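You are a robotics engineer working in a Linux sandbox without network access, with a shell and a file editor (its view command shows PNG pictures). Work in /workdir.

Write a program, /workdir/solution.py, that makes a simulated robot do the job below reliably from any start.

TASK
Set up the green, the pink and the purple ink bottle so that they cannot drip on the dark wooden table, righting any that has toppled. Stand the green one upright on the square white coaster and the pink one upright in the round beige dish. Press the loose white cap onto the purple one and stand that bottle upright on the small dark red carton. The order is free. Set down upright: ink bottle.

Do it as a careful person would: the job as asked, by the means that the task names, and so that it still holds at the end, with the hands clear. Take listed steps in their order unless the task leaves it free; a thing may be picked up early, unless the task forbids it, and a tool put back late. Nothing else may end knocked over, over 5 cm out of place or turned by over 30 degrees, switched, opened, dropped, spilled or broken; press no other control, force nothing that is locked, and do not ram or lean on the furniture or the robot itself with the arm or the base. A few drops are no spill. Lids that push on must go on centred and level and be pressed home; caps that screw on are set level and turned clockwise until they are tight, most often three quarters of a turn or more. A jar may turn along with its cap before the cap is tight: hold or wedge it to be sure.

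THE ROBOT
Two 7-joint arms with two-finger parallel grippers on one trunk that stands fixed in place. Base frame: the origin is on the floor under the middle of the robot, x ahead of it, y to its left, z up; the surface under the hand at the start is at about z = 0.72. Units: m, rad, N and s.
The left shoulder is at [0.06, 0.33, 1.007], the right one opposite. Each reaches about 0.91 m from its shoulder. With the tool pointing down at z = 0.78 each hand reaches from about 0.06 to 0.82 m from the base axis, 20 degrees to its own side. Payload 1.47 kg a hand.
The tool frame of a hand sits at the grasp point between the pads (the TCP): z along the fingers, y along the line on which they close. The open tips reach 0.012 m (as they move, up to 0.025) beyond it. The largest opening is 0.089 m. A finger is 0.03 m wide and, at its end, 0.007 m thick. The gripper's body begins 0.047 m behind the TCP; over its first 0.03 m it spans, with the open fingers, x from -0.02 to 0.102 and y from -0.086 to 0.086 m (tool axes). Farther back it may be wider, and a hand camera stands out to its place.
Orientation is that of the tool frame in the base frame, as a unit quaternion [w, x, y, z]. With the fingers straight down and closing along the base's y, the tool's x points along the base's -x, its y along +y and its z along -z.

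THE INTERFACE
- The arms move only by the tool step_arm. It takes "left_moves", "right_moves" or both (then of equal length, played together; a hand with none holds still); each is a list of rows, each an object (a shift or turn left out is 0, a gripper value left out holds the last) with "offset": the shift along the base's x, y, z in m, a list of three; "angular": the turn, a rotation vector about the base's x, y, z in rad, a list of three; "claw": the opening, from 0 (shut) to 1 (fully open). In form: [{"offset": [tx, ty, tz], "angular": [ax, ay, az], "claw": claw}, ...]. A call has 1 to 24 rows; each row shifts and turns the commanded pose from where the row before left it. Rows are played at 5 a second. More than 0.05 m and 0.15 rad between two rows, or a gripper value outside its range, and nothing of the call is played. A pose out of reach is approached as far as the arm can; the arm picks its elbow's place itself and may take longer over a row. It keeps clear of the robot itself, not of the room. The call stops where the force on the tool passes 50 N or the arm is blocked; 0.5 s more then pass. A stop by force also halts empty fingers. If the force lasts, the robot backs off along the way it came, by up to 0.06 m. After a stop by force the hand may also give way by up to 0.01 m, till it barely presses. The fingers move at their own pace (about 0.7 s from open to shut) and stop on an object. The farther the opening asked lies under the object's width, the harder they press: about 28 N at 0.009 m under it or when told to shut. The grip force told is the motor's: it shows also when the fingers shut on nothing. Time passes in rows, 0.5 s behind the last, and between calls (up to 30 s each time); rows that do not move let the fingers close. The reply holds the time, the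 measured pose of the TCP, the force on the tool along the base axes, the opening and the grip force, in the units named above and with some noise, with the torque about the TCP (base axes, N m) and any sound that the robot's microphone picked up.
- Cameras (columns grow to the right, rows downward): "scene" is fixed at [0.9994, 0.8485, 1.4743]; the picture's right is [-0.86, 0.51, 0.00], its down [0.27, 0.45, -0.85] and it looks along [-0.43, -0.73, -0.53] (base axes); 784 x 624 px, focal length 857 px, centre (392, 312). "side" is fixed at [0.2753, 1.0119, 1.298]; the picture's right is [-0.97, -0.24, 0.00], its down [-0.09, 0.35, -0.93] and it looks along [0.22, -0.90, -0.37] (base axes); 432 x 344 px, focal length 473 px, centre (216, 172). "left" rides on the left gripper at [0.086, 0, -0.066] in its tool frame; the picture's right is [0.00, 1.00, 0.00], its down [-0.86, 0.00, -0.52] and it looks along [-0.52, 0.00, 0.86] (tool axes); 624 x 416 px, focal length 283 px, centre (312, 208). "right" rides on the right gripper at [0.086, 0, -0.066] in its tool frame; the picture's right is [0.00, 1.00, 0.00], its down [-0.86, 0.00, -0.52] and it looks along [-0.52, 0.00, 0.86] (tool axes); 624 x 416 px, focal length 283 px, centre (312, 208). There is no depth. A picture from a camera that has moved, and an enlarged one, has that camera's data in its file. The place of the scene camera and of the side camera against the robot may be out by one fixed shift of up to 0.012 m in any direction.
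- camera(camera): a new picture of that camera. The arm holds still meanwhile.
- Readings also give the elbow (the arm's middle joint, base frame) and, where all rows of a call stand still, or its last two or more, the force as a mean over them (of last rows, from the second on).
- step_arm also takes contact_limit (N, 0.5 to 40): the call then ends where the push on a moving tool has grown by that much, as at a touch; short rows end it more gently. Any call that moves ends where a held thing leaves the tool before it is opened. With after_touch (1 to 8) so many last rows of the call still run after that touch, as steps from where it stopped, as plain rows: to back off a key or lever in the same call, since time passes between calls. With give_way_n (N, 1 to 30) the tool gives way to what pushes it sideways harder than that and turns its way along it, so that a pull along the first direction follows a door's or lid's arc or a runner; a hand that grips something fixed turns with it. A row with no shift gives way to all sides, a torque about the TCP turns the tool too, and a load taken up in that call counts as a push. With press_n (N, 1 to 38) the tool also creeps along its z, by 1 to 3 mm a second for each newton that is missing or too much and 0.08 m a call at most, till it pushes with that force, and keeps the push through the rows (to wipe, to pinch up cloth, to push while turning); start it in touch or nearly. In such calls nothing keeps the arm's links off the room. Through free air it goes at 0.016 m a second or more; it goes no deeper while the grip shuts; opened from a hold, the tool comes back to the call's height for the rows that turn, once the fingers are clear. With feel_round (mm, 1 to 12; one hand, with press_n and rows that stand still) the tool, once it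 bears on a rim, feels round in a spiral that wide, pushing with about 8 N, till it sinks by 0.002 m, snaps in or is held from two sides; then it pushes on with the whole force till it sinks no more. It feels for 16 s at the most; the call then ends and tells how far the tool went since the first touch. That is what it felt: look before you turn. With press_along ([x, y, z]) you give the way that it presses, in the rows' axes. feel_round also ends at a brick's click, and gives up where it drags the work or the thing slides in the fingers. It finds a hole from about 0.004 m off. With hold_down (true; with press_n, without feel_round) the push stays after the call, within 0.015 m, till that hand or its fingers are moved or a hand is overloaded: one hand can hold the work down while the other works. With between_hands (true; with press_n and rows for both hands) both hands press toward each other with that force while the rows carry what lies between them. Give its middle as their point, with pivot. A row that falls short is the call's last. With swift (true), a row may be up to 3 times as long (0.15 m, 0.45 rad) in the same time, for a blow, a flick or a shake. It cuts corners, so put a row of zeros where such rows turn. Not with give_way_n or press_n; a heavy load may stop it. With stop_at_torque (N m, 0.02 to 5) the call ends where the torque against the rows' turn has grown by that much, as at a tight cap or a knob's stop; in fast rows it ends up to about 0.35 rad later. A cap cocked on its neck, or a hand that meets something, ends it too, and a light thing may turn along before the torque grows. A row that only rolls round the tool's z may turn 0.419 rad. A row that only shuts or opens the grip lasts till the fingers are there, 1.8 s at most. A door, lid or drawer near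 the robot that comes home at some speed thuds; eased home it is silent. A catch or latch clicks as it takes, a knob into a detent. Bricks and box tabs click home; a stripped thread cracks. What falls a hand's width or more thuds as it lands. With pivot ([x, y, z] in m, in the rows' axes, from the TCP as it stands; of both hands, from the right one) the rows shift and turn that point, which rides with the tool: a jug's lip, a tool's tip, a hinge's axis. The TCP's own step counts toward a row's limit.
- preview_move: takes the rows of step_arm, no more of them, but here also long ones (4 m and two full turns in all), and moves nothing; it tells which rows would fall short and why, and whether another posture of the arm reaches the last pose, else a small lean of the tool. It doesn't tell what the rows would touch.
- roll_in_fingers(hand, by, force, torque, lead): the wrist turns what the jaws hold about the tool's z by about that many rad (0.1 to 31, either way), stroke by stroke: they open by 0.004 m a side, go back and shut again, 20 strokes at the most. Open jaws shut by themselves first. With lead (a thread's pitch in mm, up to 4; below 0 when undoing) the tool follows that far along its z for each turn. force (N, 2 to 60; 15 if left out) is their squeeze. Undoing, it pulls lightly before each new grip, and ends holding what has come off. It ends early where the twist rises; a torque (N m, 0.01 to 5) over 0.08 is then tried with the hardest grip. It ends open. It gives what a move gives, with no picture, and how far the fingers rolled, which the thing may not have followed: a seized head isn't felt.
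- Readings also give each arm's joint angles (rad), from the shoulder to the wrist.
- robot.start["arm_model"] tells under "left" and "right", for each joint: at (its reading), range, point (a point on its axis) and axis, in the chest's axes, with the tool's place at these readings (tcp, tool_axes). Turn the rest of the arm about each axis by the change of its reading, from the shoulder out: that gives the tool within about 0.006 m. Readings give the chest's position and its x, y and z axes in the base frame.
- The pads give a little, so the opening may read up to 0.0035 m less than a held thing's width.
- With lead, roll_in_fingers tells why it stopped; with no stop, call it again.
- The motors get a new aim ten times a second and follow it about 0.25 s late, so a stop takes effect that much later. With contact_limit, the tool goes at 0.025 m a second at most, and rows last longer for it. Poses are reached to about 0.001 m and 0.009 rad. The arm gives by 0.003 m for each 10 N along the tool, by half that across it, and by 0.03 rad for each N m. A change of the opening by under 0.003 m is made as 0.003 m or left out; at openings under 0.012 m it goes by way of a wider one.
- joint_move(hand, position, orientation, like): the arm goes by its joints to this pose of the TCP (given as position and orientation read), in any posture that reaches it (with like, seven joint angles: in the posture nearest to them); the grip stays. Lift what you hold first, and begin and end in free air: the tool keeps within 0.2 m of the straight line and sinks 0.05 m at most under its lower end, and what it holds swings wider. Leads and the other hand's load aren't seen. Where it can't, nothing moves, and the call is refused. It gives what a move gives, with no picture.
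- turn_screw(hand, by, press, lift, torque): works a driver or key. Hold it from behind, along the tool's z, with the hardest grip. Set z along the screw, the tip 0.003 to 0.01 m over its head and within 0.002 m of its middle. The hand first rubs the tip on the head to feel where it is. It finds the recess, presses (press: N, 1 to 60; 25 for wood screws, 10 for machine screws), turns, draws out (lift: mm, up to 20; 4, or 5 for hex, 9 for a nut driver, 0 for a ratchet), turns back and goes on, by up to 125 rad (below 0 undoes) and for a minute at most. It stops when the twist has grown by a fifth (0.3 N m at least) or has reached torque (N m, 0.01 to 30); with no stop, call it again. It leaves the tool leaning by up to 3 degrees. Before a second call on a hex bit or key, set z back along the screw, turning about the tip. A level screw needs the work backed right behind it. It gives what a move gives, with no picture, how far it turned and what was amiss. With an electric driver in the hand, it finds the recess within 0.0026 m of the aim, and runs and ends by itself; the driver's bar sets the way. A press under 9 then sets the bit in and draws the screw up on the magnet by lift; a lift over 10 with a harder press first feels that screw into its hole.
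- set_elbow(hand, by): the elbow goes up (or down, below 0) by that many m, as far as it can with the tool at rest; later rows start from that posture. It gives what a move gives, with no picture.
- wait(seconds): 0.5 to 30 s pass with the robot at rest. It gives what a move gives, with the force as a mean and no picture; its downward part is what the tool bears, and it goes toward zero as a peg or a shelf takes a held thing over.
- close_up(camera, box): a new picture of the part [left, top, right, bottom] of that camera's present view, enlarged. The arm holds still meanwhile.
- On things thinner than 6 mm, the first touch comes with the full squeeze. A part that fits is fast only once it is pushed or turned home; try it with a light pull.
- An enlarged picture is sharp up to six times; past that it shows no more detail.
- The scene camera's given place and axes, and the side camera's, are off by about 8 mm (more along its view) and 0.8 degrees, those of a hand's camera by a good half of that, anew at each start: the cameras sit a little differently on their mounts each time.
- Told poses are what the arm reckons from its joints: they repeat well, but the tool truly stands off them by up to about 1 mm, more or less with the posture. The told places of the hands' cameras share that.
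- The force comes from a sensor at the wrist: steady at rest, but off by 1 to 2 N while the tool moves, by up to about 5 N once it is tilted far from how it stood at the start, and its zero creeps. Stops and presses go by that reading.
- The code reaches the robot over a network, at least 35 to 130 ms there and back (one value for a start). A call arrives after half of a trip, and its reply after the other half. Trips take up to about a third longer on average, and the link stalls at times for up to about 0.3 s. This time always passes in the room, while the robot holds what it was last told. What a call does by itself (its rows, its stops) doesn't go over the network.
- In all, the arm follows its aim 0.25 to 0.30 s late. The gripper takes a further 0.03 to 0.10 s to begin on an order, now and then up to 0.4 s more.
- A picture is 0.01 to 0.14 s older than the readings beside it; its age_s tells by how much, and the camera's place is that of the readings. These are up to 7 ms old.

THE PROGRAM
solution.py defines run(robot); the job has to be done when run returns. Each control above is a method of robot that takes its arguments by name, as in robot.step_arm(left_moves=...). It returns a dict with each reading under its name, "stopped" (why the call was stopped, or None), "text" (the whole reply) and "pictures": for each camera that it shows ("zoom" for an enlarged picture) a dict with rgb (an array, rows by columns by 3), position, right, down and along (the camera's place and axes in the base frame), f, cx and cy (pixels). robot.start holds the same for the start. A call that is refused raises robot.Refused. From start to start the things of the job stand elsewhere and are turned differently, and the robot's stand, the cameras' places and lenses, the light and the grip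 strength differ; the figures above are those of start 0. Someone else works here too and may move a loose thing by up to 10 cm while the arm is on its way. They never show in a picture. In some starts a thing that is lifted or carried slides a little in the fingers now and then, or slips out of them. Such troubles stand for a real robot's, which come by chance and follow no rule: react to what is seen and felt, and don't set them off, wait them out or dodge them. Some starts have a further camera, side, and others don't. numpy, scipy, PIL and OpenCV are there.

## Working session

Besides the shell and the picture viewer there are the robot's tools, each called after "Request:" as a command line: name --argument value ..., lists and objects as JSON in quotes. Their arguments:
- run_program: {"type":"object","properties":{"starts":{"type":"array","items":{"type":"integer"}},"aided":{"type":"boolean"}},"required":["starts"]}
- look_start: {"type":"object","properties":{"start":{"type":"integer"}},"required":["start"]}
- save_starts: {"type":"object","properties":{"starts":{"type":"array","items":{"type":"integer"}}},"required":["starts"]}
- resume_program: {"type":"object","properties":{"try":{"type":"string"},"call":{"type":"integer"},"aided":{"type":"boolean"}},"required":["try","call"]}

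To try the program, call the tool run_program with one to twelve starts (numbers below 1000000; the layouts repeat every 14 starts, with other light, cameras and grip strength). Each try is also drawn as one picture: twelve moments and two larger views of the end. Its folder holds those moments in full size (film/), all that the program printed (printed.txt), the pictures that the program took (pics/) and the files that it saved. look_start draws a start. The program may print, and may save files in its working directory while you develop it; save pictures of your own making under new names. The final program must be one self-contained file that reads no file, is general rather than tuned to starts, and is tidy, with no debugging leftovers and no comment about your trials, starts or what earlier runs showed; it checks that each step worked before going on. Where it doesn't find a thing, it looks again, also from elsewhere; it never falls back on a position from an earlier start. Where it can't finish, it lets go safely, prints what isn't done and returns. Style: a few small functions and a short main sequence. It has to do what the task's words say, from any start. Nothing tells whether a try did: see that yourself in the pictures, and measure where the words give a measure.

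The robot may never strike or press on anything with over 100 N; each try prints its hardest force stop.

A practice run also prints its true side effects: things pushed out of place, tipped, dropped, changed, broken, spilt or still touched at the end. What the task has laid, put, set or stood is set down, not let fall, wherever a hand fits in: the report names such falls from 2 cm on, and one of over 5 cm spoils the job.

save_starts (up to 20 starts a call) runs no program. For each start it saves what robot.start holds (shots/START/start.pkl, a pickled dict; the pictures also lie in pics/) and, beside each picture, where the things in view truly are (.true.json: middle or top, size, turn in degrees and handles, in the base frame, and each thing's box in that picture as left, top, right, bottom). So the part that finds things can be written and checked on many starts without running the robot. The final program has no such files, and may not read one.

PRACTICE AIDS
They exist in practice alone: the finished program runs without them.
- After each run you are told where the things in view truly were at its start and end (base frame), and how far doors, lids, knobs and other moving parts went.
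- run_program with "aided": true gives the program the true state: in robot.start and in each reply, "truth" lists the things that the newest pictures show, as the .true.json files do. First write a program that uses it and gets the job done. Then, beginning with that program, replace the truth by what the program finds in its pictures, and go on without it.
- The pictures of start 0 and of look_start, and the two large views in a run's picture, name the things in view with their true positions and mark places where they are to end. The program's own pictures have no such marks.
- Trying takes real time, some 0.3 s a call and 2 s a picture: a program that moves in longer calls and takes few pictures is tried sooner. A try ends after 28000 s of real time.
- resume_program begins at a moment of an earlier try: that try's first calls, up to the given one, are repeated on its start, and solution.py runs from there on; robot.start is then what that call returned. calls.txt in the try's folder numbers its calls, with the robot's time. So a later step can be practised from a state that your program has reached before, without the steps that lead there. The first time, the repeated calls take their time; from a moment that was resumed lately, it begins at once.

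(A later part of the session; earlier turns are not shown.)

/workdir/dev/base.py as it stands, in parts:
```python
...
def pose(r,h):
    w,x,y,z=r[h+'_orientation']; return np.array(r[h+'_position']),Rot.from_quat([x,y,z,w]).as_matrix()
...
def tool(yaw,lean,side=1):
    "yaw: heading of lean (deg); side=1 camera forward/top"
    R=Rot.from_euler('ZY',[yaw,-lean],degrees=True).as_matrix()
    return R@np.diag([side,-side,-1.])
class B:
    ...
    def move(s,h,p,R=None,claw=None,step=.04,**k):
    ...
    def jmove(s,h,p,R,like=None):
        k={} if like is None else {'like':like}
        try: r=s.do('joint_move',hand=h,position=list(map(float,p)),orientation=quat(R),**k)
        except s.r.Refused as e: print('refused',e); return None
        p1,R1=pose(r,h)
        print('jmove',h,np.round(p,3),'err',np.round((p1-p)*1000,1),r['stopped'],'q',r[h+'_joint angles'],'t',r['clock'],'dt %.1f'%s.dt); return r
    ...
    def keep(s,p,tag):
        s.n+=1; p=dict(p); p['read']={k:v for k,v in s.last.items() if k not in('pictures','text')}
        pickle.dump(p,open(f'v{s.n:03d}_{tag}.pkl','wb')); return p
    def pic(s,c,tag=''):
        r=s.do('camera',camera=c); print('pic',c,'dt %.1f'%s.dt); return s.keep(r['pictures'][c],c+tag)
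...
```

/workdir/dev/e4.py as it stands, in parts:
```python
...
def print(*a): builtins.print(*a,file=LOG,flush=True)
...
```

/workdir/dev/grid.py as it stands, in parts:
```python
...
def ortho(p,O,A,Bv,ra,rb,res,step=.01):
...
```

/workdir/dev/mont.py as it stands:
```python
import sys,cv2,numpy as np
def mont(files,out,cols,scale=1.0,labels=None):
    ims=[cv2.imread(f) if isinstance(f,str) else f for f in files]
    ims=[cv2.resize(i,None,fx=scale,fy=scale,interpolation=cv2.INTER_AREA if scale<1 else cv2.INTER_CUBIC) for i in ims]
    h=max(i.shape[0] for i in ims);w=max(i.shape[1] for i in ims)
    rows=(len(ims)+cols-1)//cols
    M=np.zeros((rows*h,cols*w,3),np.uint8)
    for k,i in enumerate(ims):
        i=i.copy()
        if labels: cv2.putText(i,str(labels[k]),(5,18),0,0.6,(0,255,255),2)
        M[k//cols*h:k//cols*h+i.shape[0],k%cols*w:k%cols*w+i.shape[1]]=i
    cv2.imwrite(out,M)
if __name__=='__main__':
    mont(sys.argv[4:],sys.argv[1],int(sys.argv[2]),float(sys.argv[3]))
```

View /workdir/dev/m0.png

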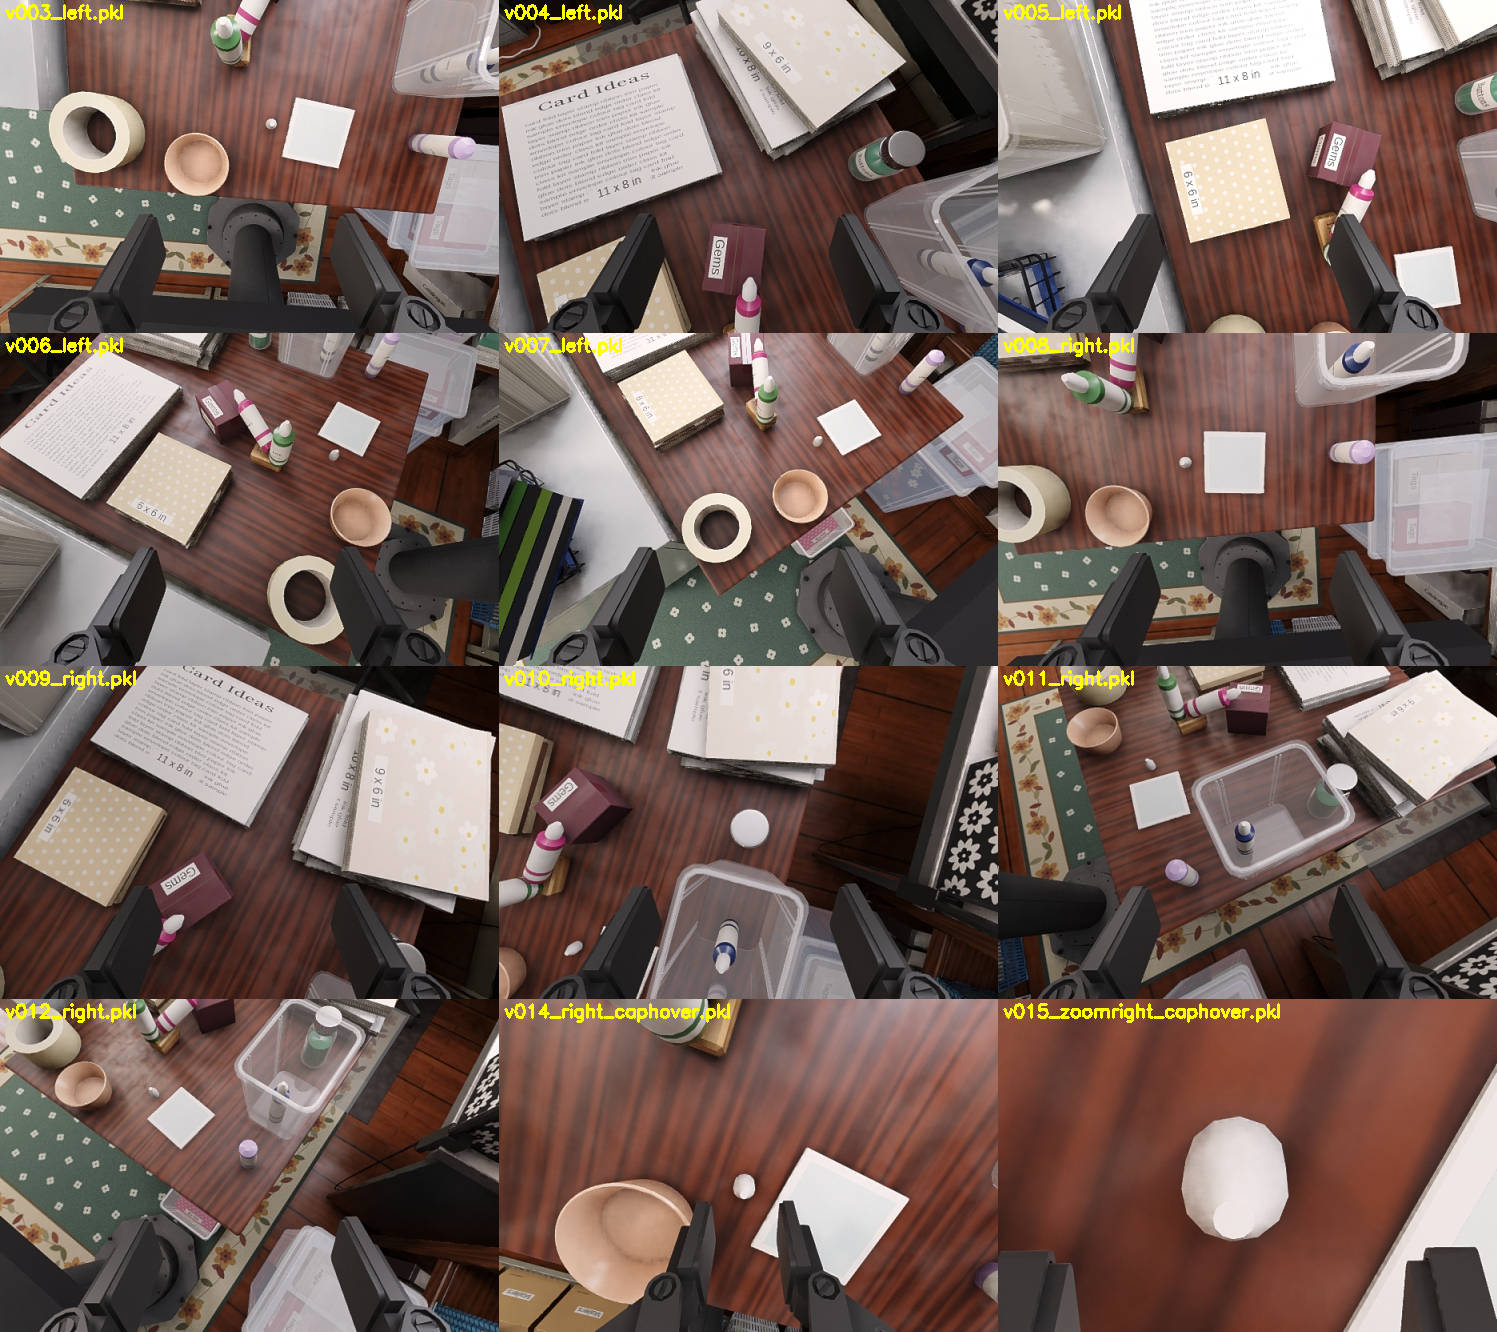

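```bash
cd /workdir; cat > dev/cal0.py <<'E'
import sys,glob,pickle,json,time,itertools; sys.path.insert(0,'/workdir/dev')
import numpy as np, cv2
from scipy.optimize import least_squares
from scipy.spatial.transform import Rotation as Rot
def load(d,n=13):
    out=[]
    for f in sorted(glob.glob(d+'/v*.pkl'))[:n]:
        p=pickle.load(open(f,'rb')); p['cam']=f.split('_')[-1][:-4]; p['R']=np.stack([p['right'],p['down'],p['along']],1); out.append(p)
    return out
def feats(p,mode):
    g=cv2.cvtColor(p['rgb'],cv2.COLOR_RGB2GRAY)
    if mode=='ortho':
        res=.001; O=np.array([.35,-.45,.735]); K=np.array([[p['f'],0,p['cx']],[0,p['f'],p['cy']],[0,0,1]])
        H=K@p['R'].T@np.column_stack([[0,res,0],[res,0,0],O-p['position']])
        g=cv2.warpPerspective(g,H,(900,750),flags=cv2.WARP_INVERSE_MAP|cv2.INTER_CUBIC)
    k,d=cv2.SIFT_create(contrastThreshold=.012,enable_precise_upscale=True).detectAndCompute(g,None)
    uv=np.array([q.pt for q in k])
    if mode=='ortho': uv=cv2.perspectiveTransform(uv[None],H)[0]
    r=np.c_[(uv-[p['cx'],p['cy']]+OFF)/p['f'],np.ones(len(uv))]
    return r/np.linalg.norm(r,axis=1,keepdims=True),d
def gaps(pa,ra,pb,rb):
    n=np.cross(ra,rb); s=np.linalg.norm(n,axis=1); n=n/s[:,None]; d=pb-pa
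    ta=np.einsum('ij,ij->i',np.cross(d,rb),n)/s; tb=np.einsum('ij,ij->i',np.cross(d,ra),n)/s
    return np.einsum('ij,ij->i',d,n),(pa+ta[:,None]*ra+pb+tb[:,None]*rb)/2,ta+tb
CAMS=['left','right','scene']
def calibrate(V,mode):
    F=[feats(p,mode) for p in V]; I=[];J=[];A=[];Bv=[]
    for i,j in itertools.combinations(range(len(V)),2):
        m=[a for a,b in cv2.BFMatcher().knnMatch(F[i][1],F[j][1],k=2) if a.distance<.8*b.distance]
        for a in m: I.append(i);J.append(j);A.append(F[i][0][a.queryIdx]);Bv.append(F[j][0][a.trainIdx])
    I,J,A,Bv=map(np.array,(I,J,A,Bv)); c=np.array([CAMS.index(p['cam']) for p in V]); R0=np.array([p['R'] for p in V]); P0=np.array([p['position'] for p in V])
    def ev(x,k):
        x=x.reshape(-1,6); R=R0@Rot.from_rotvec(x[c,3:]).as_matrix(); P=P0+np.einsum('nij,nj->ni',R0,x[c,:3])
        return gaps(P[I[k]],np.einsum('nij,nj->ni',R[I[k]],A[k]),P[J[k]],np.einsum('nij,nj->ni',R[J[k]],Bv[k]))
    x=np.zeros(18); al=np.arange(len(I)); sig=np.array(([.004]*3+[.008]*3)*2+[.012]*3+[.015]*3)
    for gate in (.03,.005,.002):
        g,X,t=ev(x,al); k=al[(abs(g)<gate)&(X[:,2]>.68)&(X[:,2]<.9)]
        x=least_squares(lambda x:np.r_[ev(x,k)[0]/(gate/4),x/sig],x,loss='soft_l1',x_scale=sig).x
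    g,X,t=ev(x,k); z=X[:,2]; h,e=np.histogram(z,np.arange(.7,.745,.002)); m=e[h.argmax()]+.001
    print(mode,'n',len(k),[int(((c[I[k]]==q)|(c[J[k]]==q)).sum()) for q in range(3)],'med gap %.2f'%(np.median(abs(g))*1e3),'table %.4f'%np.median(z[abs(z-m)<.003]))
    print('   ',np.round(x.reshape(-1,6)*[1e3,1e3,1e3,57.3,57.3,57.3],2).tolist())
    return x.reshape(-1,6)
if __name__=='__main__':
  for d in sys.argv[1:]:
    V=load(d)
    for OFF in (0,.5):
      for mode in ('raw','ortho'):
        t=time.time(); print(OFF,end=' '); calibrate(V,mode)
E
python3 dev/cal0.py runs/005_start28 runs/005_start30 runs/005_start31
```

```text
0 raw n 2505 [1965, 1524, 373] med gap 0.43 table 0.7210
    [[-0.04, -1.5, -5.33, -0.23, -0.15, 0.28], [0.8, -1.75, 2.27, 0.21, 0.04, 0.61], [-5.35, -13.74, -8.83, 0.33, 0.35, -0.34]]
0 ortho n 3651 [2835, 2173, 568] med gap 0.37 table 0.7209
    [[-0.15, -1.65, -5.34, -0.25, -0.15, 0.29], [0.95, -1.52, 2.19, 0.23, 0.02, 0.64], [-7.7, -11.85, -9.39, 0.44, 0.48, -0.44]]
0.5 raw n 2510 [1967, 1526, 373] med gap 0.41 table 0.7208
    [[-0.53, -2.05, -5.17, -0.22, -0.18, 0.26], [0.31, -2.31, 2.45, 0.23, 0.02, 0.6], [-4.84, -13.65, -9.28, 0.37, 0.28, -0.35]]
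0.5 ortho n 3650 [2834, 2175, 568] med gap 0.36 table 0.7208
    [[-0.62, -2.18, -5.18, -0.23, -0.17, 0.27], [0.39, -2.03, 2.38, 0.26, 0.0, 0.63], [-6.87, -12.24, -9.82, 0.45, 0.4, -0.44]]
0 raw n 2476 [1988, 1694, 243] med gap 0.36 table 0.7214
    [[2.59, 0.24, -4.93, -0.04, 0.33, -0.12], [4.26, 1.39, -0.51, -0.17, -0.24, -0.58], [10.58, -3.15, -0.75, -0.62, 0.12, -0.32]]
0 ortho n 3741 [3008, 2457, 470] med gap 0.30 table 0.7213
    [[3.09, -0.02, -5.2, -0.08, 0.29, -0.12], [3.85, 1.57, -0.69, -0.15, -0.2, -0.57], [10.62, -2.74, -0.88, -0.59, 0.14, -0.29]]
0.5 raw n 2482 [1991, 1701, 244] med gap 0.36 table 0.7213
    [[2.2, -0.31, -4.79, -0.02, 0.29, -0.14], [3.76, 0.9, -0.37, -0.14, -0.27, -0.59], [10.8, -2.77, -1.03, -0.56, 0.08, -0.34]]
0.5 ortho n 3744 [3011, 2457, 473] med gap 0.30 table 0.7212
    [[2.69, -0.53, -5.06, -0.06, 0.26, -0.14], [3.26, 1.06, -0.54, -0.11, -0.21, -0.58], [10.88, -3.01, -1.07, -0.57, 0.09, -0.3]]
0 raw n 1867 [1426, 1250, 284] med gap 0.52 table 0.7209
    [[-0.27, 1.6, 6.55, -0.38, 0.42, 0.27], [2.38, 3.81, 7.22, -0.22, -0.16, -0.02], [10.71, 0.49, -9.81, -1.08, -0.36, -0.46]]
0 ortho n 2741 [2158, 1800, 375] med gap 0.47 table 0.7211
    [[-0.56, 2.03, 6.16, -0.34, 0.45, 0.28], [1.86, 4.62, 7.34, -0.09, -0.07, -0.02], [12.29, 0.29, -8.39, -1.11, -0.45, -0.43]]
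0.5 raw n 1861 [1422, 1244, 283] med gap 0.51 table 0.7208
    [[-0.68, 1.12, 6.73, -0.35, 0.39, 0.25], [1.86, 3.33, 7.47, -0.18, -0.19, -0.03], [11.51, 1.39, -10.14, -0.99, -0.44, -0.46]]
0.5 ortho n 2746 [2163, 1805, 378] med gap 0.49 table 0.7210
    [[-1.03, 1.64, 6.38, -0.3, 0.42, 0.26], [1.29, 4.2, 7.61, -0.04, -0.09, -0.04], [12.96, 0.47, -8.64, -1.07, -0.52, -0.42]]
```

```bash
cd /workdir; python3 - <<'E'
import sys; sys.path.insert(0,'dev')
from grid import *
def L(f): return pickle.load(open(glob.glob(f)[0],'rb'))
ims=[]
Z=np.array([0,0,1.])
for f,O,r in [('v005',[.622,-.04,.72],(-.1,.01)),('v007',[.62,.097,.75],(-.115,.01)),('v006',[.53,.03,.72],(-.04,.01))]:
    p=L(f'runs/002_start0/{f}*'); O=np.array(O); d=O-p['position']; A=np.cross(d,Z); A/=np.linalg.norm(A)
    ims.append(ortho(p,O,A,-Z,(-.015,.035),(r[0],r[1]+.005),.00015 if f!='v006' else .0001,.005))
mont(ims,'dev/m0.png',3)
E
```

```text
(no output)
```

View /workdir/dev/m0.png

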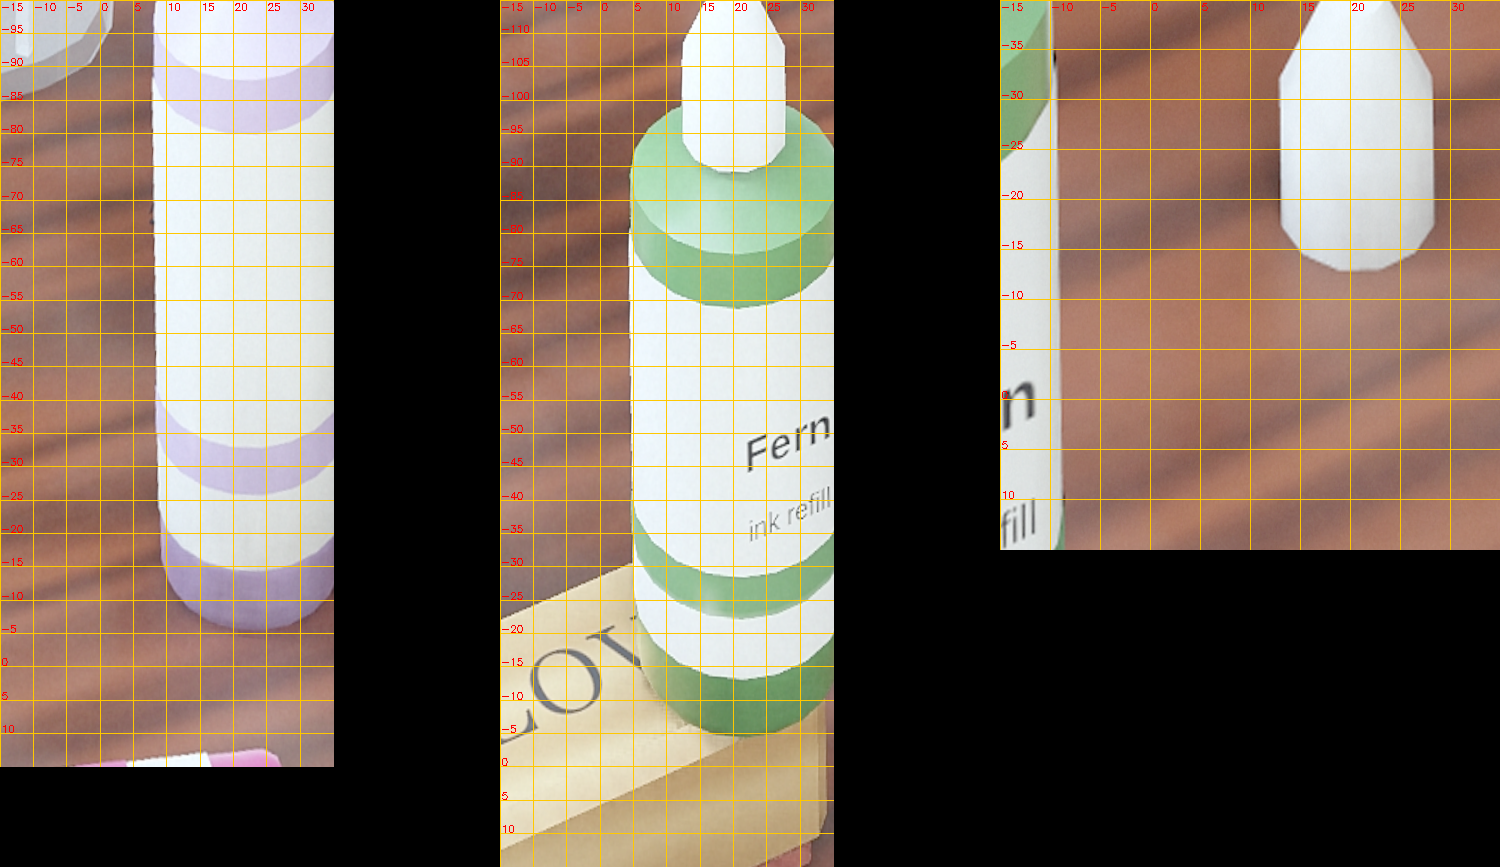

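```bash
cd /workdir; python3 - <<'E'
import sys,glob,pickle; sys.path.insert(0,'dev')
from mont import mont
F=[f for t in ('capheld','capset') for f in sorted(glob.glob(f'runs/005_start*/v*zoom*{t}.pkl'))]
mont([pickle.load(open(f,'rb'))['rgb'][:,100:524,::-1] for f in F],'dev/m0.png',4,.8,[f.split('/')[1][4:] for f in F])
E
cat > dev/e5.py <<'E'
import builtins,json
LOG=open('log.txt','w')
def print(*a): builtins.print(*a,file=LOG,flush=True)
VIEWS=[((.50,.07,1.03),5,33),((.72,.08,.99),10,22),((.66,.28,1.0),85,52),((.44,.27,1.03),35,50)]
def frame(a,u,al,side=1):
    a=np.array(a,float);u=np.array(u,float);al=np.radians(al)
    z=-(np.cos(al)*a+np.sin(al)*u); x=side*(np.sin(al)*a-np.cos(al)*u); return np.stack([x,np.cross(z,x),z],1)
def run(robot):
    b=B(robot); seen={}
    def note():
        for t in b.last['truth']: seen[(t['name'],tuple(t['centre']))]=t
    note()
    for h,s in (('left',1),('right',-1)):
        b.keep(robot.start['pictures'][h],h)
    for h,s in (('left',1),('right',-1)):
        p,R=pose(b.last,h)
        if p[2]<1.04: b.move(h,[p[0],p[1],1.05])
        P,yaw,lean=VIEWS[-1]
        b.jmove(h,[P[0],s*P[1],1.05],tool(-s*yaw,lean),like=[.3,-.5,0,1.9,0,.6,0])
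    for h,s in (('left',1),('right',-1)):
        for P,yaw,lean in VIEWS:
            b.move(h,[P[0],s*P[1],P[2]],tool(-s*yaw,lean),claw=.02/.089); b.pic(h); note()
    b.pic('scene'); note()
    json.dump(list(seen.values()),open('truth.json','w'))
    # handover in free air
    k=int(robot.start['left_position'][0]*1e4); s=1 if k%2 else -1; A,Bh=('left','right')[::s]; al=[95,110,125][k%3]
    a=np.array([0,-s*np.cos(.45),np.sin(.45)]); up=np.array([0,s*np.sin(.45),np.cos(.45)]); base=np.array([.53,s*.04,.90])
    RA=frame(a,up,al); RB=frame(a,[-1,0,0],35)
    r=b.move(A,base+.03*a-.014*RA[:,2],RA,claw=.027/.089)
    g=base+.082*a-.008*RB[:,2]
    r=b.move(Bh,g-.08*RB[:,2],RB,claw=.05/.089); r=b.move(Bh,g,RB,step=.01)
    builtins.print(A,al,np.round((pose(r,Bh)[0]-g)*1e3),r['stopped'],r[Bh+'_ft_force'])
    b.pic('scene','_ho')
E
cat dev/base.py dev/e5.py > solution.py
```

```text
(no output)
```

View /workdir/dev/m0.png

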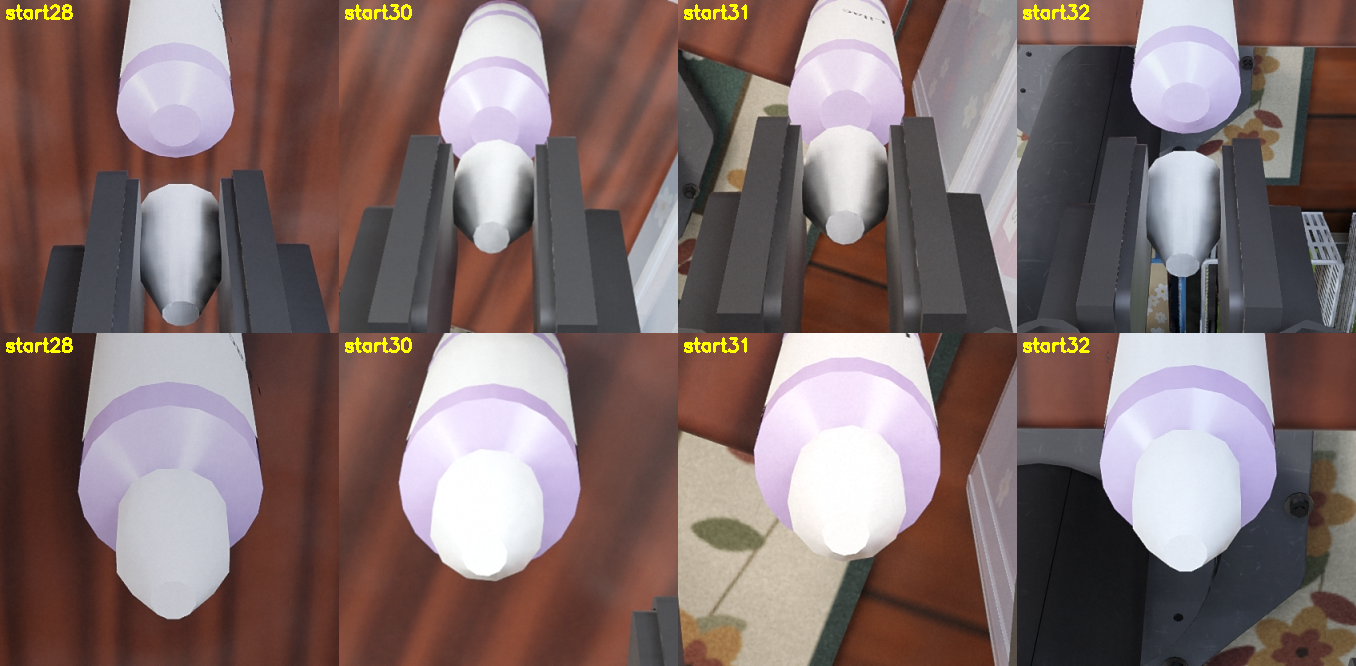

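Request:
run_program --starts '[33,34,35,36,37,39,40,41,43,45]' --aided true

```text
start 33: the program ran to its end; ended at 34 s after 23 calls; force stops 0; side effects: none; picture: runs/006_start33/film.png
truly, at the start (base frame, m): ink refill middle [0.67, 0.047, 0.79], turned -180.0 degrees; coaster blank middle [0.708, -0.128, 0.722], turned -179.0 degrees; ink refill middle [0.701, -0.017, 0.734], turned -123.0 degrees; sorting dish middle [0.54, 0.09, 0.738], turned 180.0 degrees; ink refill middle [0.572, -0.113, 0.765], turned -176.0 degrees; gems carton middle [0.799, 0.027, 0.75], turned -91.0 degrees; packing tape middle [0.545, 0.235, 0.744], turned 180.0 degrees; ink refill cap middle [0.67, 0.047, 0.841], turned -180.0 degrees; ink refill cap middle [0.675, -0.25, 0.825], turned 180.0 degrees; ink refill middle [0.675, -0.25, 0.769], turned 180.0 degrees; storage box middle [0.71, -0.25, 0.795], turned 180.0 degrees; ink refill cap middle [0.58, -0.02, 0.731], turned 180.0 degrees; rubber stamp middle [0.69, 0.04, 0.735], turned 180.0 degrees
truly, at the end (base frame, m): ink refill middle [0.67, 0.047, 0.79], turned -180.0 degrees; coaster blank middle [0.708, -0.128, 0.722], turned -179.0 degrees; ink refill middle [0.701, -0.017, 0.734], turned -123.0 degrees; sorting dish middle [0.54, 0.09, 0.738], turned 180.0 degrees; ink refill middle [0.572, -0.113, 0.765], turned -176.0 degrees; gems carton middle [0.799, 0.027, 0.75], turned -91.0 degrees; ink refill cap middle [0.67, 0.047, 0.841], turned -180.0 degrees; ink refill cap middle [0.58, -0.02, 0.731], turned 180.0 degrees; rubber stamp middle [0.69, 0.04, 0.735], turned 180.0 degrees; packing tape middle [0.545, 0.235, 0.744], turned 180.0 degrees; ink refill cap middle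 [0.675, -0.25, 0.825], turned 180.0 degrees; ink refill cap middle [0.748, -0.048, 0.734], turned -123.0 degrees; ink refill middle [0.675, -0.25, 0.769], turned 180.0 degrees; storage box middle [0.71, -0.25, 0.795], turned 180.0 degrees; paper pad middle [0.814, 0.169, 0.75], turned 179.0 degrees; paper pad middle [0.81, 0.173, 0.738], turned 178.0 degrees
right 110 [-1. -0. -0.] None [0.0, -0.1, 0.0]

start 34: the program ran to its end; ended at 35 s after 24 calls; force stops 0; side effects: none; picture: runs/006_start34/film.png
truly, at the start (base frame, m): ink refill middle [0.62, 0.047, 0.79], turned -180.0 degrees; coaster blank middle [0.547, -0.108, 0.722], turned -82.0 degrees; ink refill middle [0.608, -0.055, 0.734], turned -122.0 degrees; sorting dish middle [0.509, 0.086, 0.738], turned 2.0 degrees; ink refill middle [0.476, -0.019, 0.765], turned 158.0 degrees; gems carton middle [0.759, -0.016, 0.75], turned -156.0 degrees; packing tape middle [0.495, 0.235, 0.744], turned 180.0 degrees; ink refill cap middle [0.62, 0.047, 0.841], turned -180.0 degrees; ink refill cap middle [0.625, -0.25, 0.825], turned 180.0 degrees; ink refill cap middle [0.53, -0.02, 0.731], turned 180.0 degrees; rubber stamp middle [0.64, 0.04, 0.735], turned 180.0 degrees; ink refill middle [0.625, -0.25, 0.769], turned 180.0 degrees; storage box middle [0.66, -0.25, 0.795], turned 180.0 degrees; paper pad middle [0.764, 0.169, 0.75], turned 179.0 degrees; paper pad middle [0.76, 0.173, 0.738], turned 178.0 degrees; ink refill cap middle [0.655, -0.085, 0.734], turned -122.0 degrees
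truly, at the end (base frame, m): ink refill middle [0.62, 0.047, 0.79], turned -180.0 degrees; coaster blank middle [0.547, -0.108, 0.722], turned -82.0 degrees; ink refill middle [0.608, -0.055, 0.734], turned -122.0 degrees; sorting dish middle [0.509, 0.086, 0.738], turned 2.0 degrees; ink refill middle [0.476, -0.019, 0.765], turned 158.0 degrees; gems carton middle [0.759, -0.016, 0.75], turned -156.0 degrees; ink refill cap middle [0.62, 0.047, 0.841], turned -180.0 degrees; ink refill cap middle [0.53, -0.02, 0.731], turned 180.0 degrees; rubber stamp middle [0.64, 0.04, 0.735], turned 180.0 degrees; ink refill cap middle [0.655, -0.085, 0.734], turned -122.0 degrees; ink refill cap middle [0.625, -0.25, 0.825], turned 180.0 degrees; packing tape middle [0.495, 0.235, 0.744], turned 180.0 degrees; ink refill middle [0.625, -0.25, 0.769], turned 180.0 degrees; storage box middle [0.66, -0.25, 0.795], turned 180.0 degrees; paper pad middle [0.764, 0.169, 0.75], turned 179.0 degrees; paper pad middle [0.76, 0.173, 0.738], turned 178.0 degrees
left 110 [-0. -1. -0.] None [0.4, 0.3, -0.2]

start 35: the program ran to its end; ended at 34 s after 25 calls; force stops 0; side effects: none; picture: runs/006_start35/film.png
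truly, at the start (base frame, m): ink refill middle [0.62, 0.097, 0.79], turned -180.0 degrees; coaster blank middle [0.467, -0.085, 0.722], turned 61.0 degrees; ink refill middle [0.697, 0.007, 0.734], turned 83.0 degrees; sorting dish middle [0.49, 0.14, 0.738], turned 180.0 degrees; ink refill middle [0.551, -0.198, 0.765], turned 83.0 degrees; gems carton middle [0.747, -0.055, 0.75], turned -15.0 degrees; ink refill cap middle [0.62, 0.097, 0.841], turned -180.0 degrees; ink refill cap middle [0.625, -0.2, 0.825], turned 180.0 degrees; packing tape middle [0.495, 0.285, 0.744], turned 180.0 degrees; ink refill middle [0.625, -0.2, 0.769], turned 180.0 degrees; storage box middle [0.66, -0.2, 0.795], turned 180.0 degrees; ink refill cap middle [0.53, 0.03, 0.731], turned 180.0 degrees; rubber stamp middle [0.64, 0.09, 0.735], turned 180.0 degrees; lid middle [0.785, -0.19, 0.814], turned 180.0 degrees; paper pad middle [0.764, 0.219, 0.75], turned 179.0 degrees; paper pad middle [0.76, 0.223, 0.738], turned 178.0 degrees
truly, at the end (base frame, m): ink refill middle [0.62, 0.097, 0.79], turned -180.0 degrees; coaster blank middle [0.467, -0.085, 0.722], turned 61.0 degrees; ink refill middle [0.697, 0.007, 0.734], turned 83.0 degrees; sorting dish middle [0.49, 0.14, 0.738], turned 180.0 degrees; ink refill middle [0.551, -0.198, 0.765], turned 83.0 degrees; gems carton middle [0.747, -0.055, 0.75], turned -15.0 degrees; ink refill cap middle [0.62, 0.097, 0.841], turned -180.0 degrees; ink refill cap middle [0.53, 0.03, 0.731], turned 180.0 degrees; ink refill cap middle [0.625, -0.2, 0.825], turned 180.0 degrees; rubber stamp middle [0.64, 0.09, 0.735], turned 180.0 degrees; ink refill middle [0.625, -0.2, 0.769], turned 180.0 degrees; storage box middle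 [0.66, -0.2, 0.795], turned 180.0 degrees; ink refill cap middle [0.753, 0.001, 0.734], turned 83.0 degrees; packing tape middle [0.495, 0.285, 0.744], turned 180.0 degrees; lid middle [0.785, -0.19, 0.814], turned 180.0 degrees; button jar middle [0.785, -0.19, 0.769], turned 180.0 degrees
left 110 [-0.  0. -1.] None [0.5, 2.5, -0.9]

start 36: the program ran to its end; ended at 34 s after 24 calls; force stops 0; side effects: none; picture: runs/006_start36/film.png
truly, at the start (base frame, m): ink refill middle [0.62, 0.097, 0.79], turned -180.0 degrees; coaster blank middle [0.587, -0.071, 0.722], turned -80.0 degrees; ink refill middle [0.697, 0.007, 0.734], turned 85.0 degrees; sorting dish middle [0.44, 0.128, 0.738], turned -103.0 degrees; ink refill middle [0.434, -0.163, 0.765], turned 154.0 degrees; gems carton middle [0.703, -0.043, 0.75], turned 175.0 degrees; ink refill cap middle [0.625, -0.2, 0.825], turned 180.0 degrees; ink refill cap middle [0.62, 0.097, 0.841], turned -180.0 degrees; ink refill middle [0.625, -0.2, 0.769], turned 180.0 degrees; storage box middle [0.66, -0.2, 0.795], turned 180.0 degrees; packing tape middle [0.495, 0.285, 0.744], turned 180.0 degrees; ink refill cap middle [0.53, 0.03, 0.731], turned 180.0 degrees; rubber stamp middle [0.64, 0.09, 0.735], turned 180.0 degrees; lid middle [0.785, -0.19, 0.814], turned 180.0 degrees; button jar middle [0.785, -0.19, 0.769], turned 180.0 degrees; paper pad middle [0.764, 0.219, 0.75], turned 179.0 degrees
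truly, at the end (base frame, m): ink refill middle [0.62, 0.097, 0.79], turned -180.0 degrees; coaster blank middle [0.587, -0.071, 0.722], turned -80.0 degrees; ink refill middle [0.697, 0.007, 0.734], turned 85.0 degrees; sorting dish middle [0.44, 0.128, 0.738], turned -103.0 degrees; ink refill middle [0.434, -0.163, 0.765], turned 154.0 degrees; gems carton middle [0.703, -0.043, 0.75], turned 175.0 degrees; ink refill cap middle [0.62, 0.097, 0.841], turned -180.0 degrees; ink refill cap middle [0.53, 0.03, 0.731], turned 180.0 degrees; ink refill cap middle [0.625, -0.2, 0.825], turned 180.0 degrees; rubber stamp middle [0.64, 0.09, 0.735], turned 180.0 degrees; ink refill middle [0.625, -0.2, 0.769], turned 180.0 degrees; storage box middle [0.66, -0.2, 0.795], turned 180.0 degrees; ink refill cap middle [0.753, 0.002, 0.734], turned 85.0 degrees; packing tape middle [0.495, 0.285, 0.744], turned 180.0 degrees; lid middle [0.785, -0.19, 0.814], turned 180.0 degrees; button jar middle [0.785, -0.19, 0.769], turned 180.0 degrees
right 110 [ 1. -1. -0.] None [-0.8, 0.0, -0.2]

start 37: the program ran to its end; ended at 36 s after 24 calls; force stops 0; side effects: none; picture: runs/006_start37/film.png
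truly, at the start (base frame, m): ink refill middle [0.62, 0.147, 0.79], turned -180.0 degrees; coaster blank middle [0.5, 0.002, 0.722], turned -85.0 degrees; ink refill middle [0.684, 0.063, 0.734], turned 76.0 degrees; sorting dish middle [0.469, 0.19, 0.738], turned -32.0 degrees; ink refill middle [0.574, 0.016, 0.765], turned 3.0 degrees; gems carton middle [0.801, 0.089, 0.75], turned 92.0 degrees; ink refill cap middle [0.625, -0.15, 0.825], turned 180.0 degrees; storage box middle [0.66, -0.15, 0.795], turned 180.0 degrees; ink refill middle [0.625, -0.15, 0.769], turned 180.0 degrees; lid middle [0.785, -0.14, 0.814], turned 180.0 degrees; button jar middle [0.785, -0.14, 0.769], turned 180.0 degrees; packing tape middle [0.495, 0.335, 0.744], turned 180.0 degrees; ink refill cap middle [0.62, 0.147, 0.841], turned -180.0 degrees; idea book middle [0.865, -0.47, 0.829], turned 180.0 degrees; ink refill cap middle [0.739, 0.049, 0.734], turned 76.0 degrees; ink refill cap middle [0.53, 0.08, 0.731], turned 180.0 degrees
truly, at the end (base frame, m): ink refill middle [0.62, 0.147, 0.79], turned -180.0 degrees; coaster blank middle [0.5, 0.002, 0.722], turned -85.0 degrees; ink refill middle [0.684, 0.063, 0.734], turned 76.0 degrees; sorting dish middle [0.469, 0.19, 0.738], turned -32.0 degrees; ink refill middle [0.574, 0.016, 0.765], turned 3.0 degrees; gems carton middle [0.801, 0.089, 0.75], turned 92.0 degrees; ink refill cap middle [0.62, 0.147, 0.841], turned -180.0 degrees; ink refill cap middle [0.625, -0.15, 0.825], turned 180.0 degrees; ink refill cap middle [0.53, 0.08, 0.731], turned 180.0 degrees; ink refill middle [0.625, -0.15, 0.769], turned 180.0 degrees; storage box middle [0.66, -0.15, 0.795], turned 180.0 degrees; rubber stamp middle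 [0.64, 0.14, 0.735], turned 180.0 degrees; ink refill cap middle [0.739, 0.049, 0.734], turned 76.0 degrees; lid middle [0.785, -0.14, 0.814], turned 180.0 degrees; button jar middle [0.785, -0.14, 0.769], turned 180.0 degrees; packing tape middle [0.495, 0.335, 0.744], turned 180.0 degrees
left 95 [-0. -0.  0.] None [0.3, 0.1, 0.2]

start 39: the program ran to its end; ended at 34 s after 24 calls; force stops 0; side effects: none; picture: runs/006_start39/film.png
truly, at the start (base frame, m): ink refill middle [0.62, 0.097, 0.79], turned -180.0 degrees; coaster blank middle [0.447, -0.107, 0.722], turned 106.0 degrees; ink refill middle [0.607, 0.006, 0.734], turned 67.0 degrees; sorting dish middle [0.474, 0.132, 0.738], turned -1.0 degrees; ink refill middle [0.614, -0.035, 0.765], turned -86.0 degrees; gems carton middle [0.751, 0.034, 0.75], turned -68.0 degrees; ink refill cap middle [0.625, -0.2, 0.825], turned 180.0 degrees; packing tape middle [0.495, 0.285, 0.744], turned 180.0 degrees; ink refill middle [0.625, -0.2, 0.769], turned 180.0 degrees; ink refill cap middle [0.62, 0.097, 0.841], turned -180.0 degrees; storage box middle [0.66, -0.2, 0.795], turned 180.0 degrees; ink refill cap middle [0.53, 0.03, 0.731], turned 180.0 degrees; ink refill cap middle [0.659, -0.016, 0.734], turned 67.0 degrees; lid middle [0.785, -0.19, 0.814], turned 180.0 degrees; rubber stamp middle [0.64, 0.09, 0.735], turned 180.0 degrees; button jar middle [0.785, -0.19, 0.769], turned 180.0 degrees
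truly, at the end (base frame, m): ink refill middle [0.62, 0.097, 0.79], turned -180.0 degrees; coaster blank middle [0.447, -0.107, 0.722], turned 106.0 degrees; ink refill middle [0.607, 0.006, 0.734], turned 67.0 degrees; sorting dish middle [0.474, 0.132, 0.738], turned -1.0 degrees; ink refill middle [0.614, -0.035, 0.765], turned -86.0 degrees; gems carton middle [0.751, 0.034, 0.75], turned -68.0 degrees; ink refill cap middle [0.62, 0.097, 0.841], turned -180.0 degrees; ink refill cap middle [0.53, 0.03, 0.731], turned 180.0 degrees; ink refill cap middle [0.625, -0.2, 0.825], turned 180.0 degrees; ink refill cap middle [0.659, -0.016, 0.734], turned 67.0 degrees; rubber stamp middle [0.64, 0.09, 0.735], turned 180.0 degrees; ink refill middle [0.625, -0.2, 0.769], turned 180.0 degrees; storage box middle [0.66, -0.2, 0.795], turned 180.0 degrees; packing tape middle [0.495, 0.285, 0.744], turned 180.0 degrees; lid middle [0.785, -0.19, 0.814], turned 180.0 degrees; button jar middle [0.785, -0.19, 0.769], turned 180.0 degrees
right 95 [ 0. -0. -0.] None [0.0, -0.2, 0.3]

start 40: the program ran to its end; ended at 35 s after 24 calls; force stops 0; side effects: none; picture: runs/006_start40/film.png
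truly, at the start (base frame, m): ink refill middle [0.62, 0.047, 0.79], turned -180.0 degrees; coaster blank middle [0.634, -0.099, 0.722], turned -78.0 degrees; ink refill middle [0.698, -0.037, 0.734], turned 81.0 degrees; sorting dish middle [0.526, 0.097, 0.738], turned -46.0 degrees; ink refill middle [0.477, -0.126, 0.765], turned -19.0 degrees; gems carton middle [0.775, -0.089, 0.75], turned -63.0 degrees; packing tape middle [0.495, 0.235, 0.744], turned 180.0 degrees; ink refill cap middle [0.62, 0.047, 0.841], turned -180.0 degrees; ink refill cap middle [0.625, -0.25, 0.825], turned 180.0 degrees; rubber stamp middle [0.64, 0.04, 0.735], turned 180.0 degrees; ink refill cap middle [0.53, -0.02, 0.731], turned 180.0 degrees; paper pad middle [0.764, 0.169, 0.75], turned 179.0 degrees; paper pad middle [0.76, 0.173, 0.738], turned 178.0 degrees; ring binder middle [0.649, 0.541, 0.869], turned -133.0 degrees; file folder middle [0.651, 0.541, 0.903], turned -133.0 degrees; file folder middle [0.651, 0.54, 0.897], turned -133.0 degrees
truly, at the end (base frame, m): ink refill middle [0.62, 0.047, 0.79], turned -180.0 degrees; coaster blank middle [0.634, -0.099, 0.722], turned -78.0 degrees; ink refill middle [0.698, -0.037, 0.734], turned 81.0 degrees; sorting dish middle [0.526, 0.097, 0.738], turned -46.0 degrees; ink refill middle [0.477, -0.126, 0.765], turned -19.0 degrees; gems carton middle [0.775, -0.089, 0.75], turned -63.0 degrees; ink refill cap middle [0.62, 0.047, 0.841], turned -180.0 degrees; ink refill cap middle [0.53, -0.02, 0.731], turned 180.0 degrees; rubber stamp middle [0.64, 0.04, 0.735], turned 180.0 degrees; ink refill cap middle [0.625, -0.25, 0.825], turned 180.0 degrees; packing tape middle [0.495, 0.235, 0.744], turned 180.0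 degrees; ink refill middle [0.625, -0.25, 0.769], turned 180.0 degrees; storage box middle [0.66, -0.25, 0.795], turned 180.0 degrees; ink refill cap middle [0.754, -0.045, 0.734], turned 81.0 degrees; paper pad middle [0.764, 0.169, 0.75], turned 179.0 degrees; paper pad middle [0.76, 0.173, 0.738], turned 178.0 degrees
left 125 [-1.  1. -1.] None [0.1, -0.3, -0.3]

start 41: the program ran to its end; ended at 33 s after 23 calls; force stops 0; side effects: none; picture: runs/006_start41/film.png
truly, at the start (base frame, m): ink refill middle [0.62, 0.147, 0.79], turned -180.0 degrees; coaster blank middle [0.476, -0.031, 0.722], turned 10.0 degrees; ink refill middle [0.694, 0.039, 0.734], turned 80.0 degrees; sorting dish middle [0.477, 0.172, 0.738], turned -55.0 degrees; ink refill middle [0.44, -0.152, 0.765], turned -136.0 degrees; gems carton middle [0.669, -0.024, 0.75], turned 152.0 degrees; ink refill cap middle [0.625, -0.15, 0.825], turned 180.0 degrees; ink refill cap middle [0.62, 0.147, 0.841], turned -180.0 degrees; ink refill middle [0.625, -0.15, 0.769], turned 180.0 degrees; storage box middle [0.66, -0.15, 0.795], turned 180.0 degrees; packing tape middle [0.495, 0.335, 0.744], turned 180.0 degrees; ink refill cap middle [0.53, 0.08, 0.731], turned 180.0 degrees; rubber stamp middle [0.64, 0.14, 0.735], turned 180.0 degrees; lid middle [0.785, -0.14, 0.814], turned 180.0 degrees; button jar middle [0.785, -0.14, 0.769], turned 180.0 degrees
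truly, at the end (base frame, m): ink refill middle [0.62, 0.147, 0.79], turned -180.0 degrees; coaster blank middle [0.476, -0.031, 0.722], turned 10.0 degrees; ink refill middle [0.694, 0.039, 0.734], turned 80.0 degrees; sorting dish middle [0.477, 0.172, 0.738], turned -55.0 degrees; ink refill middle [0.44, -0.152, 0.765], turned -136.0 degrees; gems carton middle [0.669, -0.024, 0.75], turned 152.0 degrees; ink refill cap middle [0.62, 0.147, 0.841], turned -180.0 degrees; ink refill cap middle [0.625, -0.15, 0.825], turned 180.0 degrees; ink refill cap middle [0.53, 0.08, 0.731], turned 180.0 degrees; ink refill middle [0.625, -0.15, 0.769], turned 180.0 degrees; storage box middle [0.66, -0.15, 0.795], turned 180.0 degrees; rubber stamp middle [0.64, 0.14, 0.735], turned 180.0 degrees; ink refill cap middle [0.749, 0.029, 0.734], turned 80.0 degrees; lid middle [0.785, -0.14, 0.814], turned 180.0 degrees; button jar middle [0.785, -0.14, 0.769], turned 180.0 degrees; packing tape middle [0.495, 0.335, 0.744], turned 180.0 degrees
left 95 [-0. -0. -1.] None [-0.3, -0.8, 0.6]

start 43: the program ran to its end; ended at 36 s after 25 calls; force stops 0; side effects: none; picture: runs/006_start43/film.png
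truly, at the start (base frame, m): ink refill middle [0.62, 0.097, 0.79], turned -180.0 degrees; coaster blank middle [0.521, -0.046, 0.722], turned 173.0 degrees; ink refill middle [0.676, 0.068, 0.78], turned -154.0 degrees; sorting dish middle [0.46, 0.137, 0.738], turned -121.0 degrees; ink refill middle [0.521, -0.208, 0.765], turned -134.0 degrees; gems carton middle [0.752, 0.049, 0.75], turned 148.0 degrees; ink refill cap middle [0.62, 0.097, 0.841], turned -180.0 degrees; packing tape middle [0.495, 0.285, 0.744], turned 180.0 degrees; ink refill cap middle [0.625, -0.2, 0.825], turned 180.0 degrees; ink refill cap middle [0.53, 0.03, 0.731], turned 180.0 degrees; rubber stamp middle [0.64, 0.09, 0.735], turned 180.0 degrees; ink refill middle [0.625, -0.2, 0.769], turned 180.0 degrees; storage box middle [0.66, -0.2, 0.795], turned 180.0 degrees; ink refill cap middle [0.721, 0.043, 0.802], turned -154.0 degrees; paper pad middle [0.764, 0.219, 0.75], turned 179.0 degrees; lid middle [0.785, -0.19, 0.814], turned 180.0 degrees
truly, at the end (base frame, m): ink refill middle [0.62, 0.097, 0.79], turned -180.0 degrees; coaster blank middle [0.521, -0.046, 0.722], turned 173.0 degrees; ink refill middle [0.676, 0.068, 0.78], turned -154.0 degrees; sorting dish middle [0.46, 0.137, 0.738], turned -121.0 degrees; ink refill middle [0.521, -0.208, 0.765], turned -134.0 degrees; gems carton middle [0.752, 0.049, 0.75], turned 148.0 degrees; ink refill cap middle [0.62, 0.097, 0.841], turned -180.0 degrees; ink refill cap middle [0.53, 0.03, 0.731], turned 180.0 degrees; ink refill cap middle [0.625, -0.2, 0.825], turned 180.0 degrees; ink refill cap middle [0.721, 0.043, 0.802], turned -154.0 degrees; rubber stamp middle [0.64, 0.09, 0.735], turned 180.0 degrees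; ink refill middle [0.625, -0.2, 0.769], turned 180.0 degrees; storage box middle [0.66, -0.2, 0.795], turned 180.0 degrees; packing tape middle [0.495, 0.285, 0.744], turned 180.0 degrees; lid middle [0.785, -0.19, 0.814], turned 180.0 degrees; button jar middle [0.785, -0.19, 0.769], turned 180.0 degrees
right 110 [-2.  1. -0.] None [0.1, -0.1, -0.2]

start 45: the program ran to its end; ended at 33 s after 24 calls; force stops 0; side effects: none; picture: runs/006_start45/film.png
truly, at the start (base frame, m): ink refill middle [0.67, 0.047, 0.79], turned -180.0 degrees; coaster blank middle [0.558, -0.106, 0.722], turned 62.0 degrees; ink refill middle [0.749, -0.026, 0.734], turned -105.0 degrees; sorting dish middle [0.514, 0.071, 0.738], turned 101.0 degrees; ink refill middle [0.483, -0.302, 0.765], turned 93.0 degrees; gems carton middle [0.746, -0.088, 0.75], turned 65.0 degrees; ink refill cap middle [0.675, -0.25, 0.825], turned 180.0 degrees; ink refill middle [0.675, -0.25, 0.769], turned 180.0 degrees; storage box middle [0.71, -0.25, 0.795], turned 180.0 degrees; file folder middle [0.701, 0.541, 0.903], turned -133.0 degrees; file folder middle [0.701, 0.54, 0.897], turned -133.0 degrees; file folder middle [0.715, 0.545, 0.908], turned -133.0 degrees; ring binder middle [0.699, 0.541, 0.869], turned -133.0 degrees; file folder middle [0.725, 0.549, 0.913], turned -133.0 degrees; ink refill cap middle [0.58, -0.02, 0.731], turned 180.0 degrees; ink refill cap middle [0.67, 0.047, 0.841], turned -180.0 degrees
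truly, at the end (base frame, m): ink refill middle [0.67, 0.047, 0.79], turned -180.0 degrees; coaster blank middle [0.558, -0.106, 0.722], turned 62.0 degrees; ink refill middle [0.749, -0.026, 0.734], turned -105.0 degrees; sorting dish middle [0.514, 0.071, 0.738], turned 101.0 degrees; ink refill middle [0.483, -0.302, 0.765], turned 93.0 degrees; gems carton middle [0.746, -0.088, 0.75], turned 65.0 degrees; ink refill cap middle [0.67, 0.047, 0.841], turned -180.0 degrees; ink refill cap middle [0.58, -0.02, 0.731], turned 180.0 degrees; rubber stamp middle [0.69, 0.04, 0.735], turned 180.0 degrees; packing tape middle [0.545, 0.235, 0.744], turned 180.0 degrees; ink refill cap middle [0.675, -0.25, 0.825], turned 180.0 degrees; ink refill middle [0.675, -0.25, 0.769], turned 180.0 degrees; storage box middle [0.71, -0.25, 0.795], turned 180.0 degrees; ink refill cap middle [0.803, -0.041, 0.734], turned -105.0 degrees; paper pad middle [0.814, 0.169, 0.75], turned 179.0 degrees; paper pad middle [0.81, 0.173, 0.738], turned 178.0 degrees
left 95 [ 0. -0.  0.] None [-1.1, 0.1, 0.1]
```

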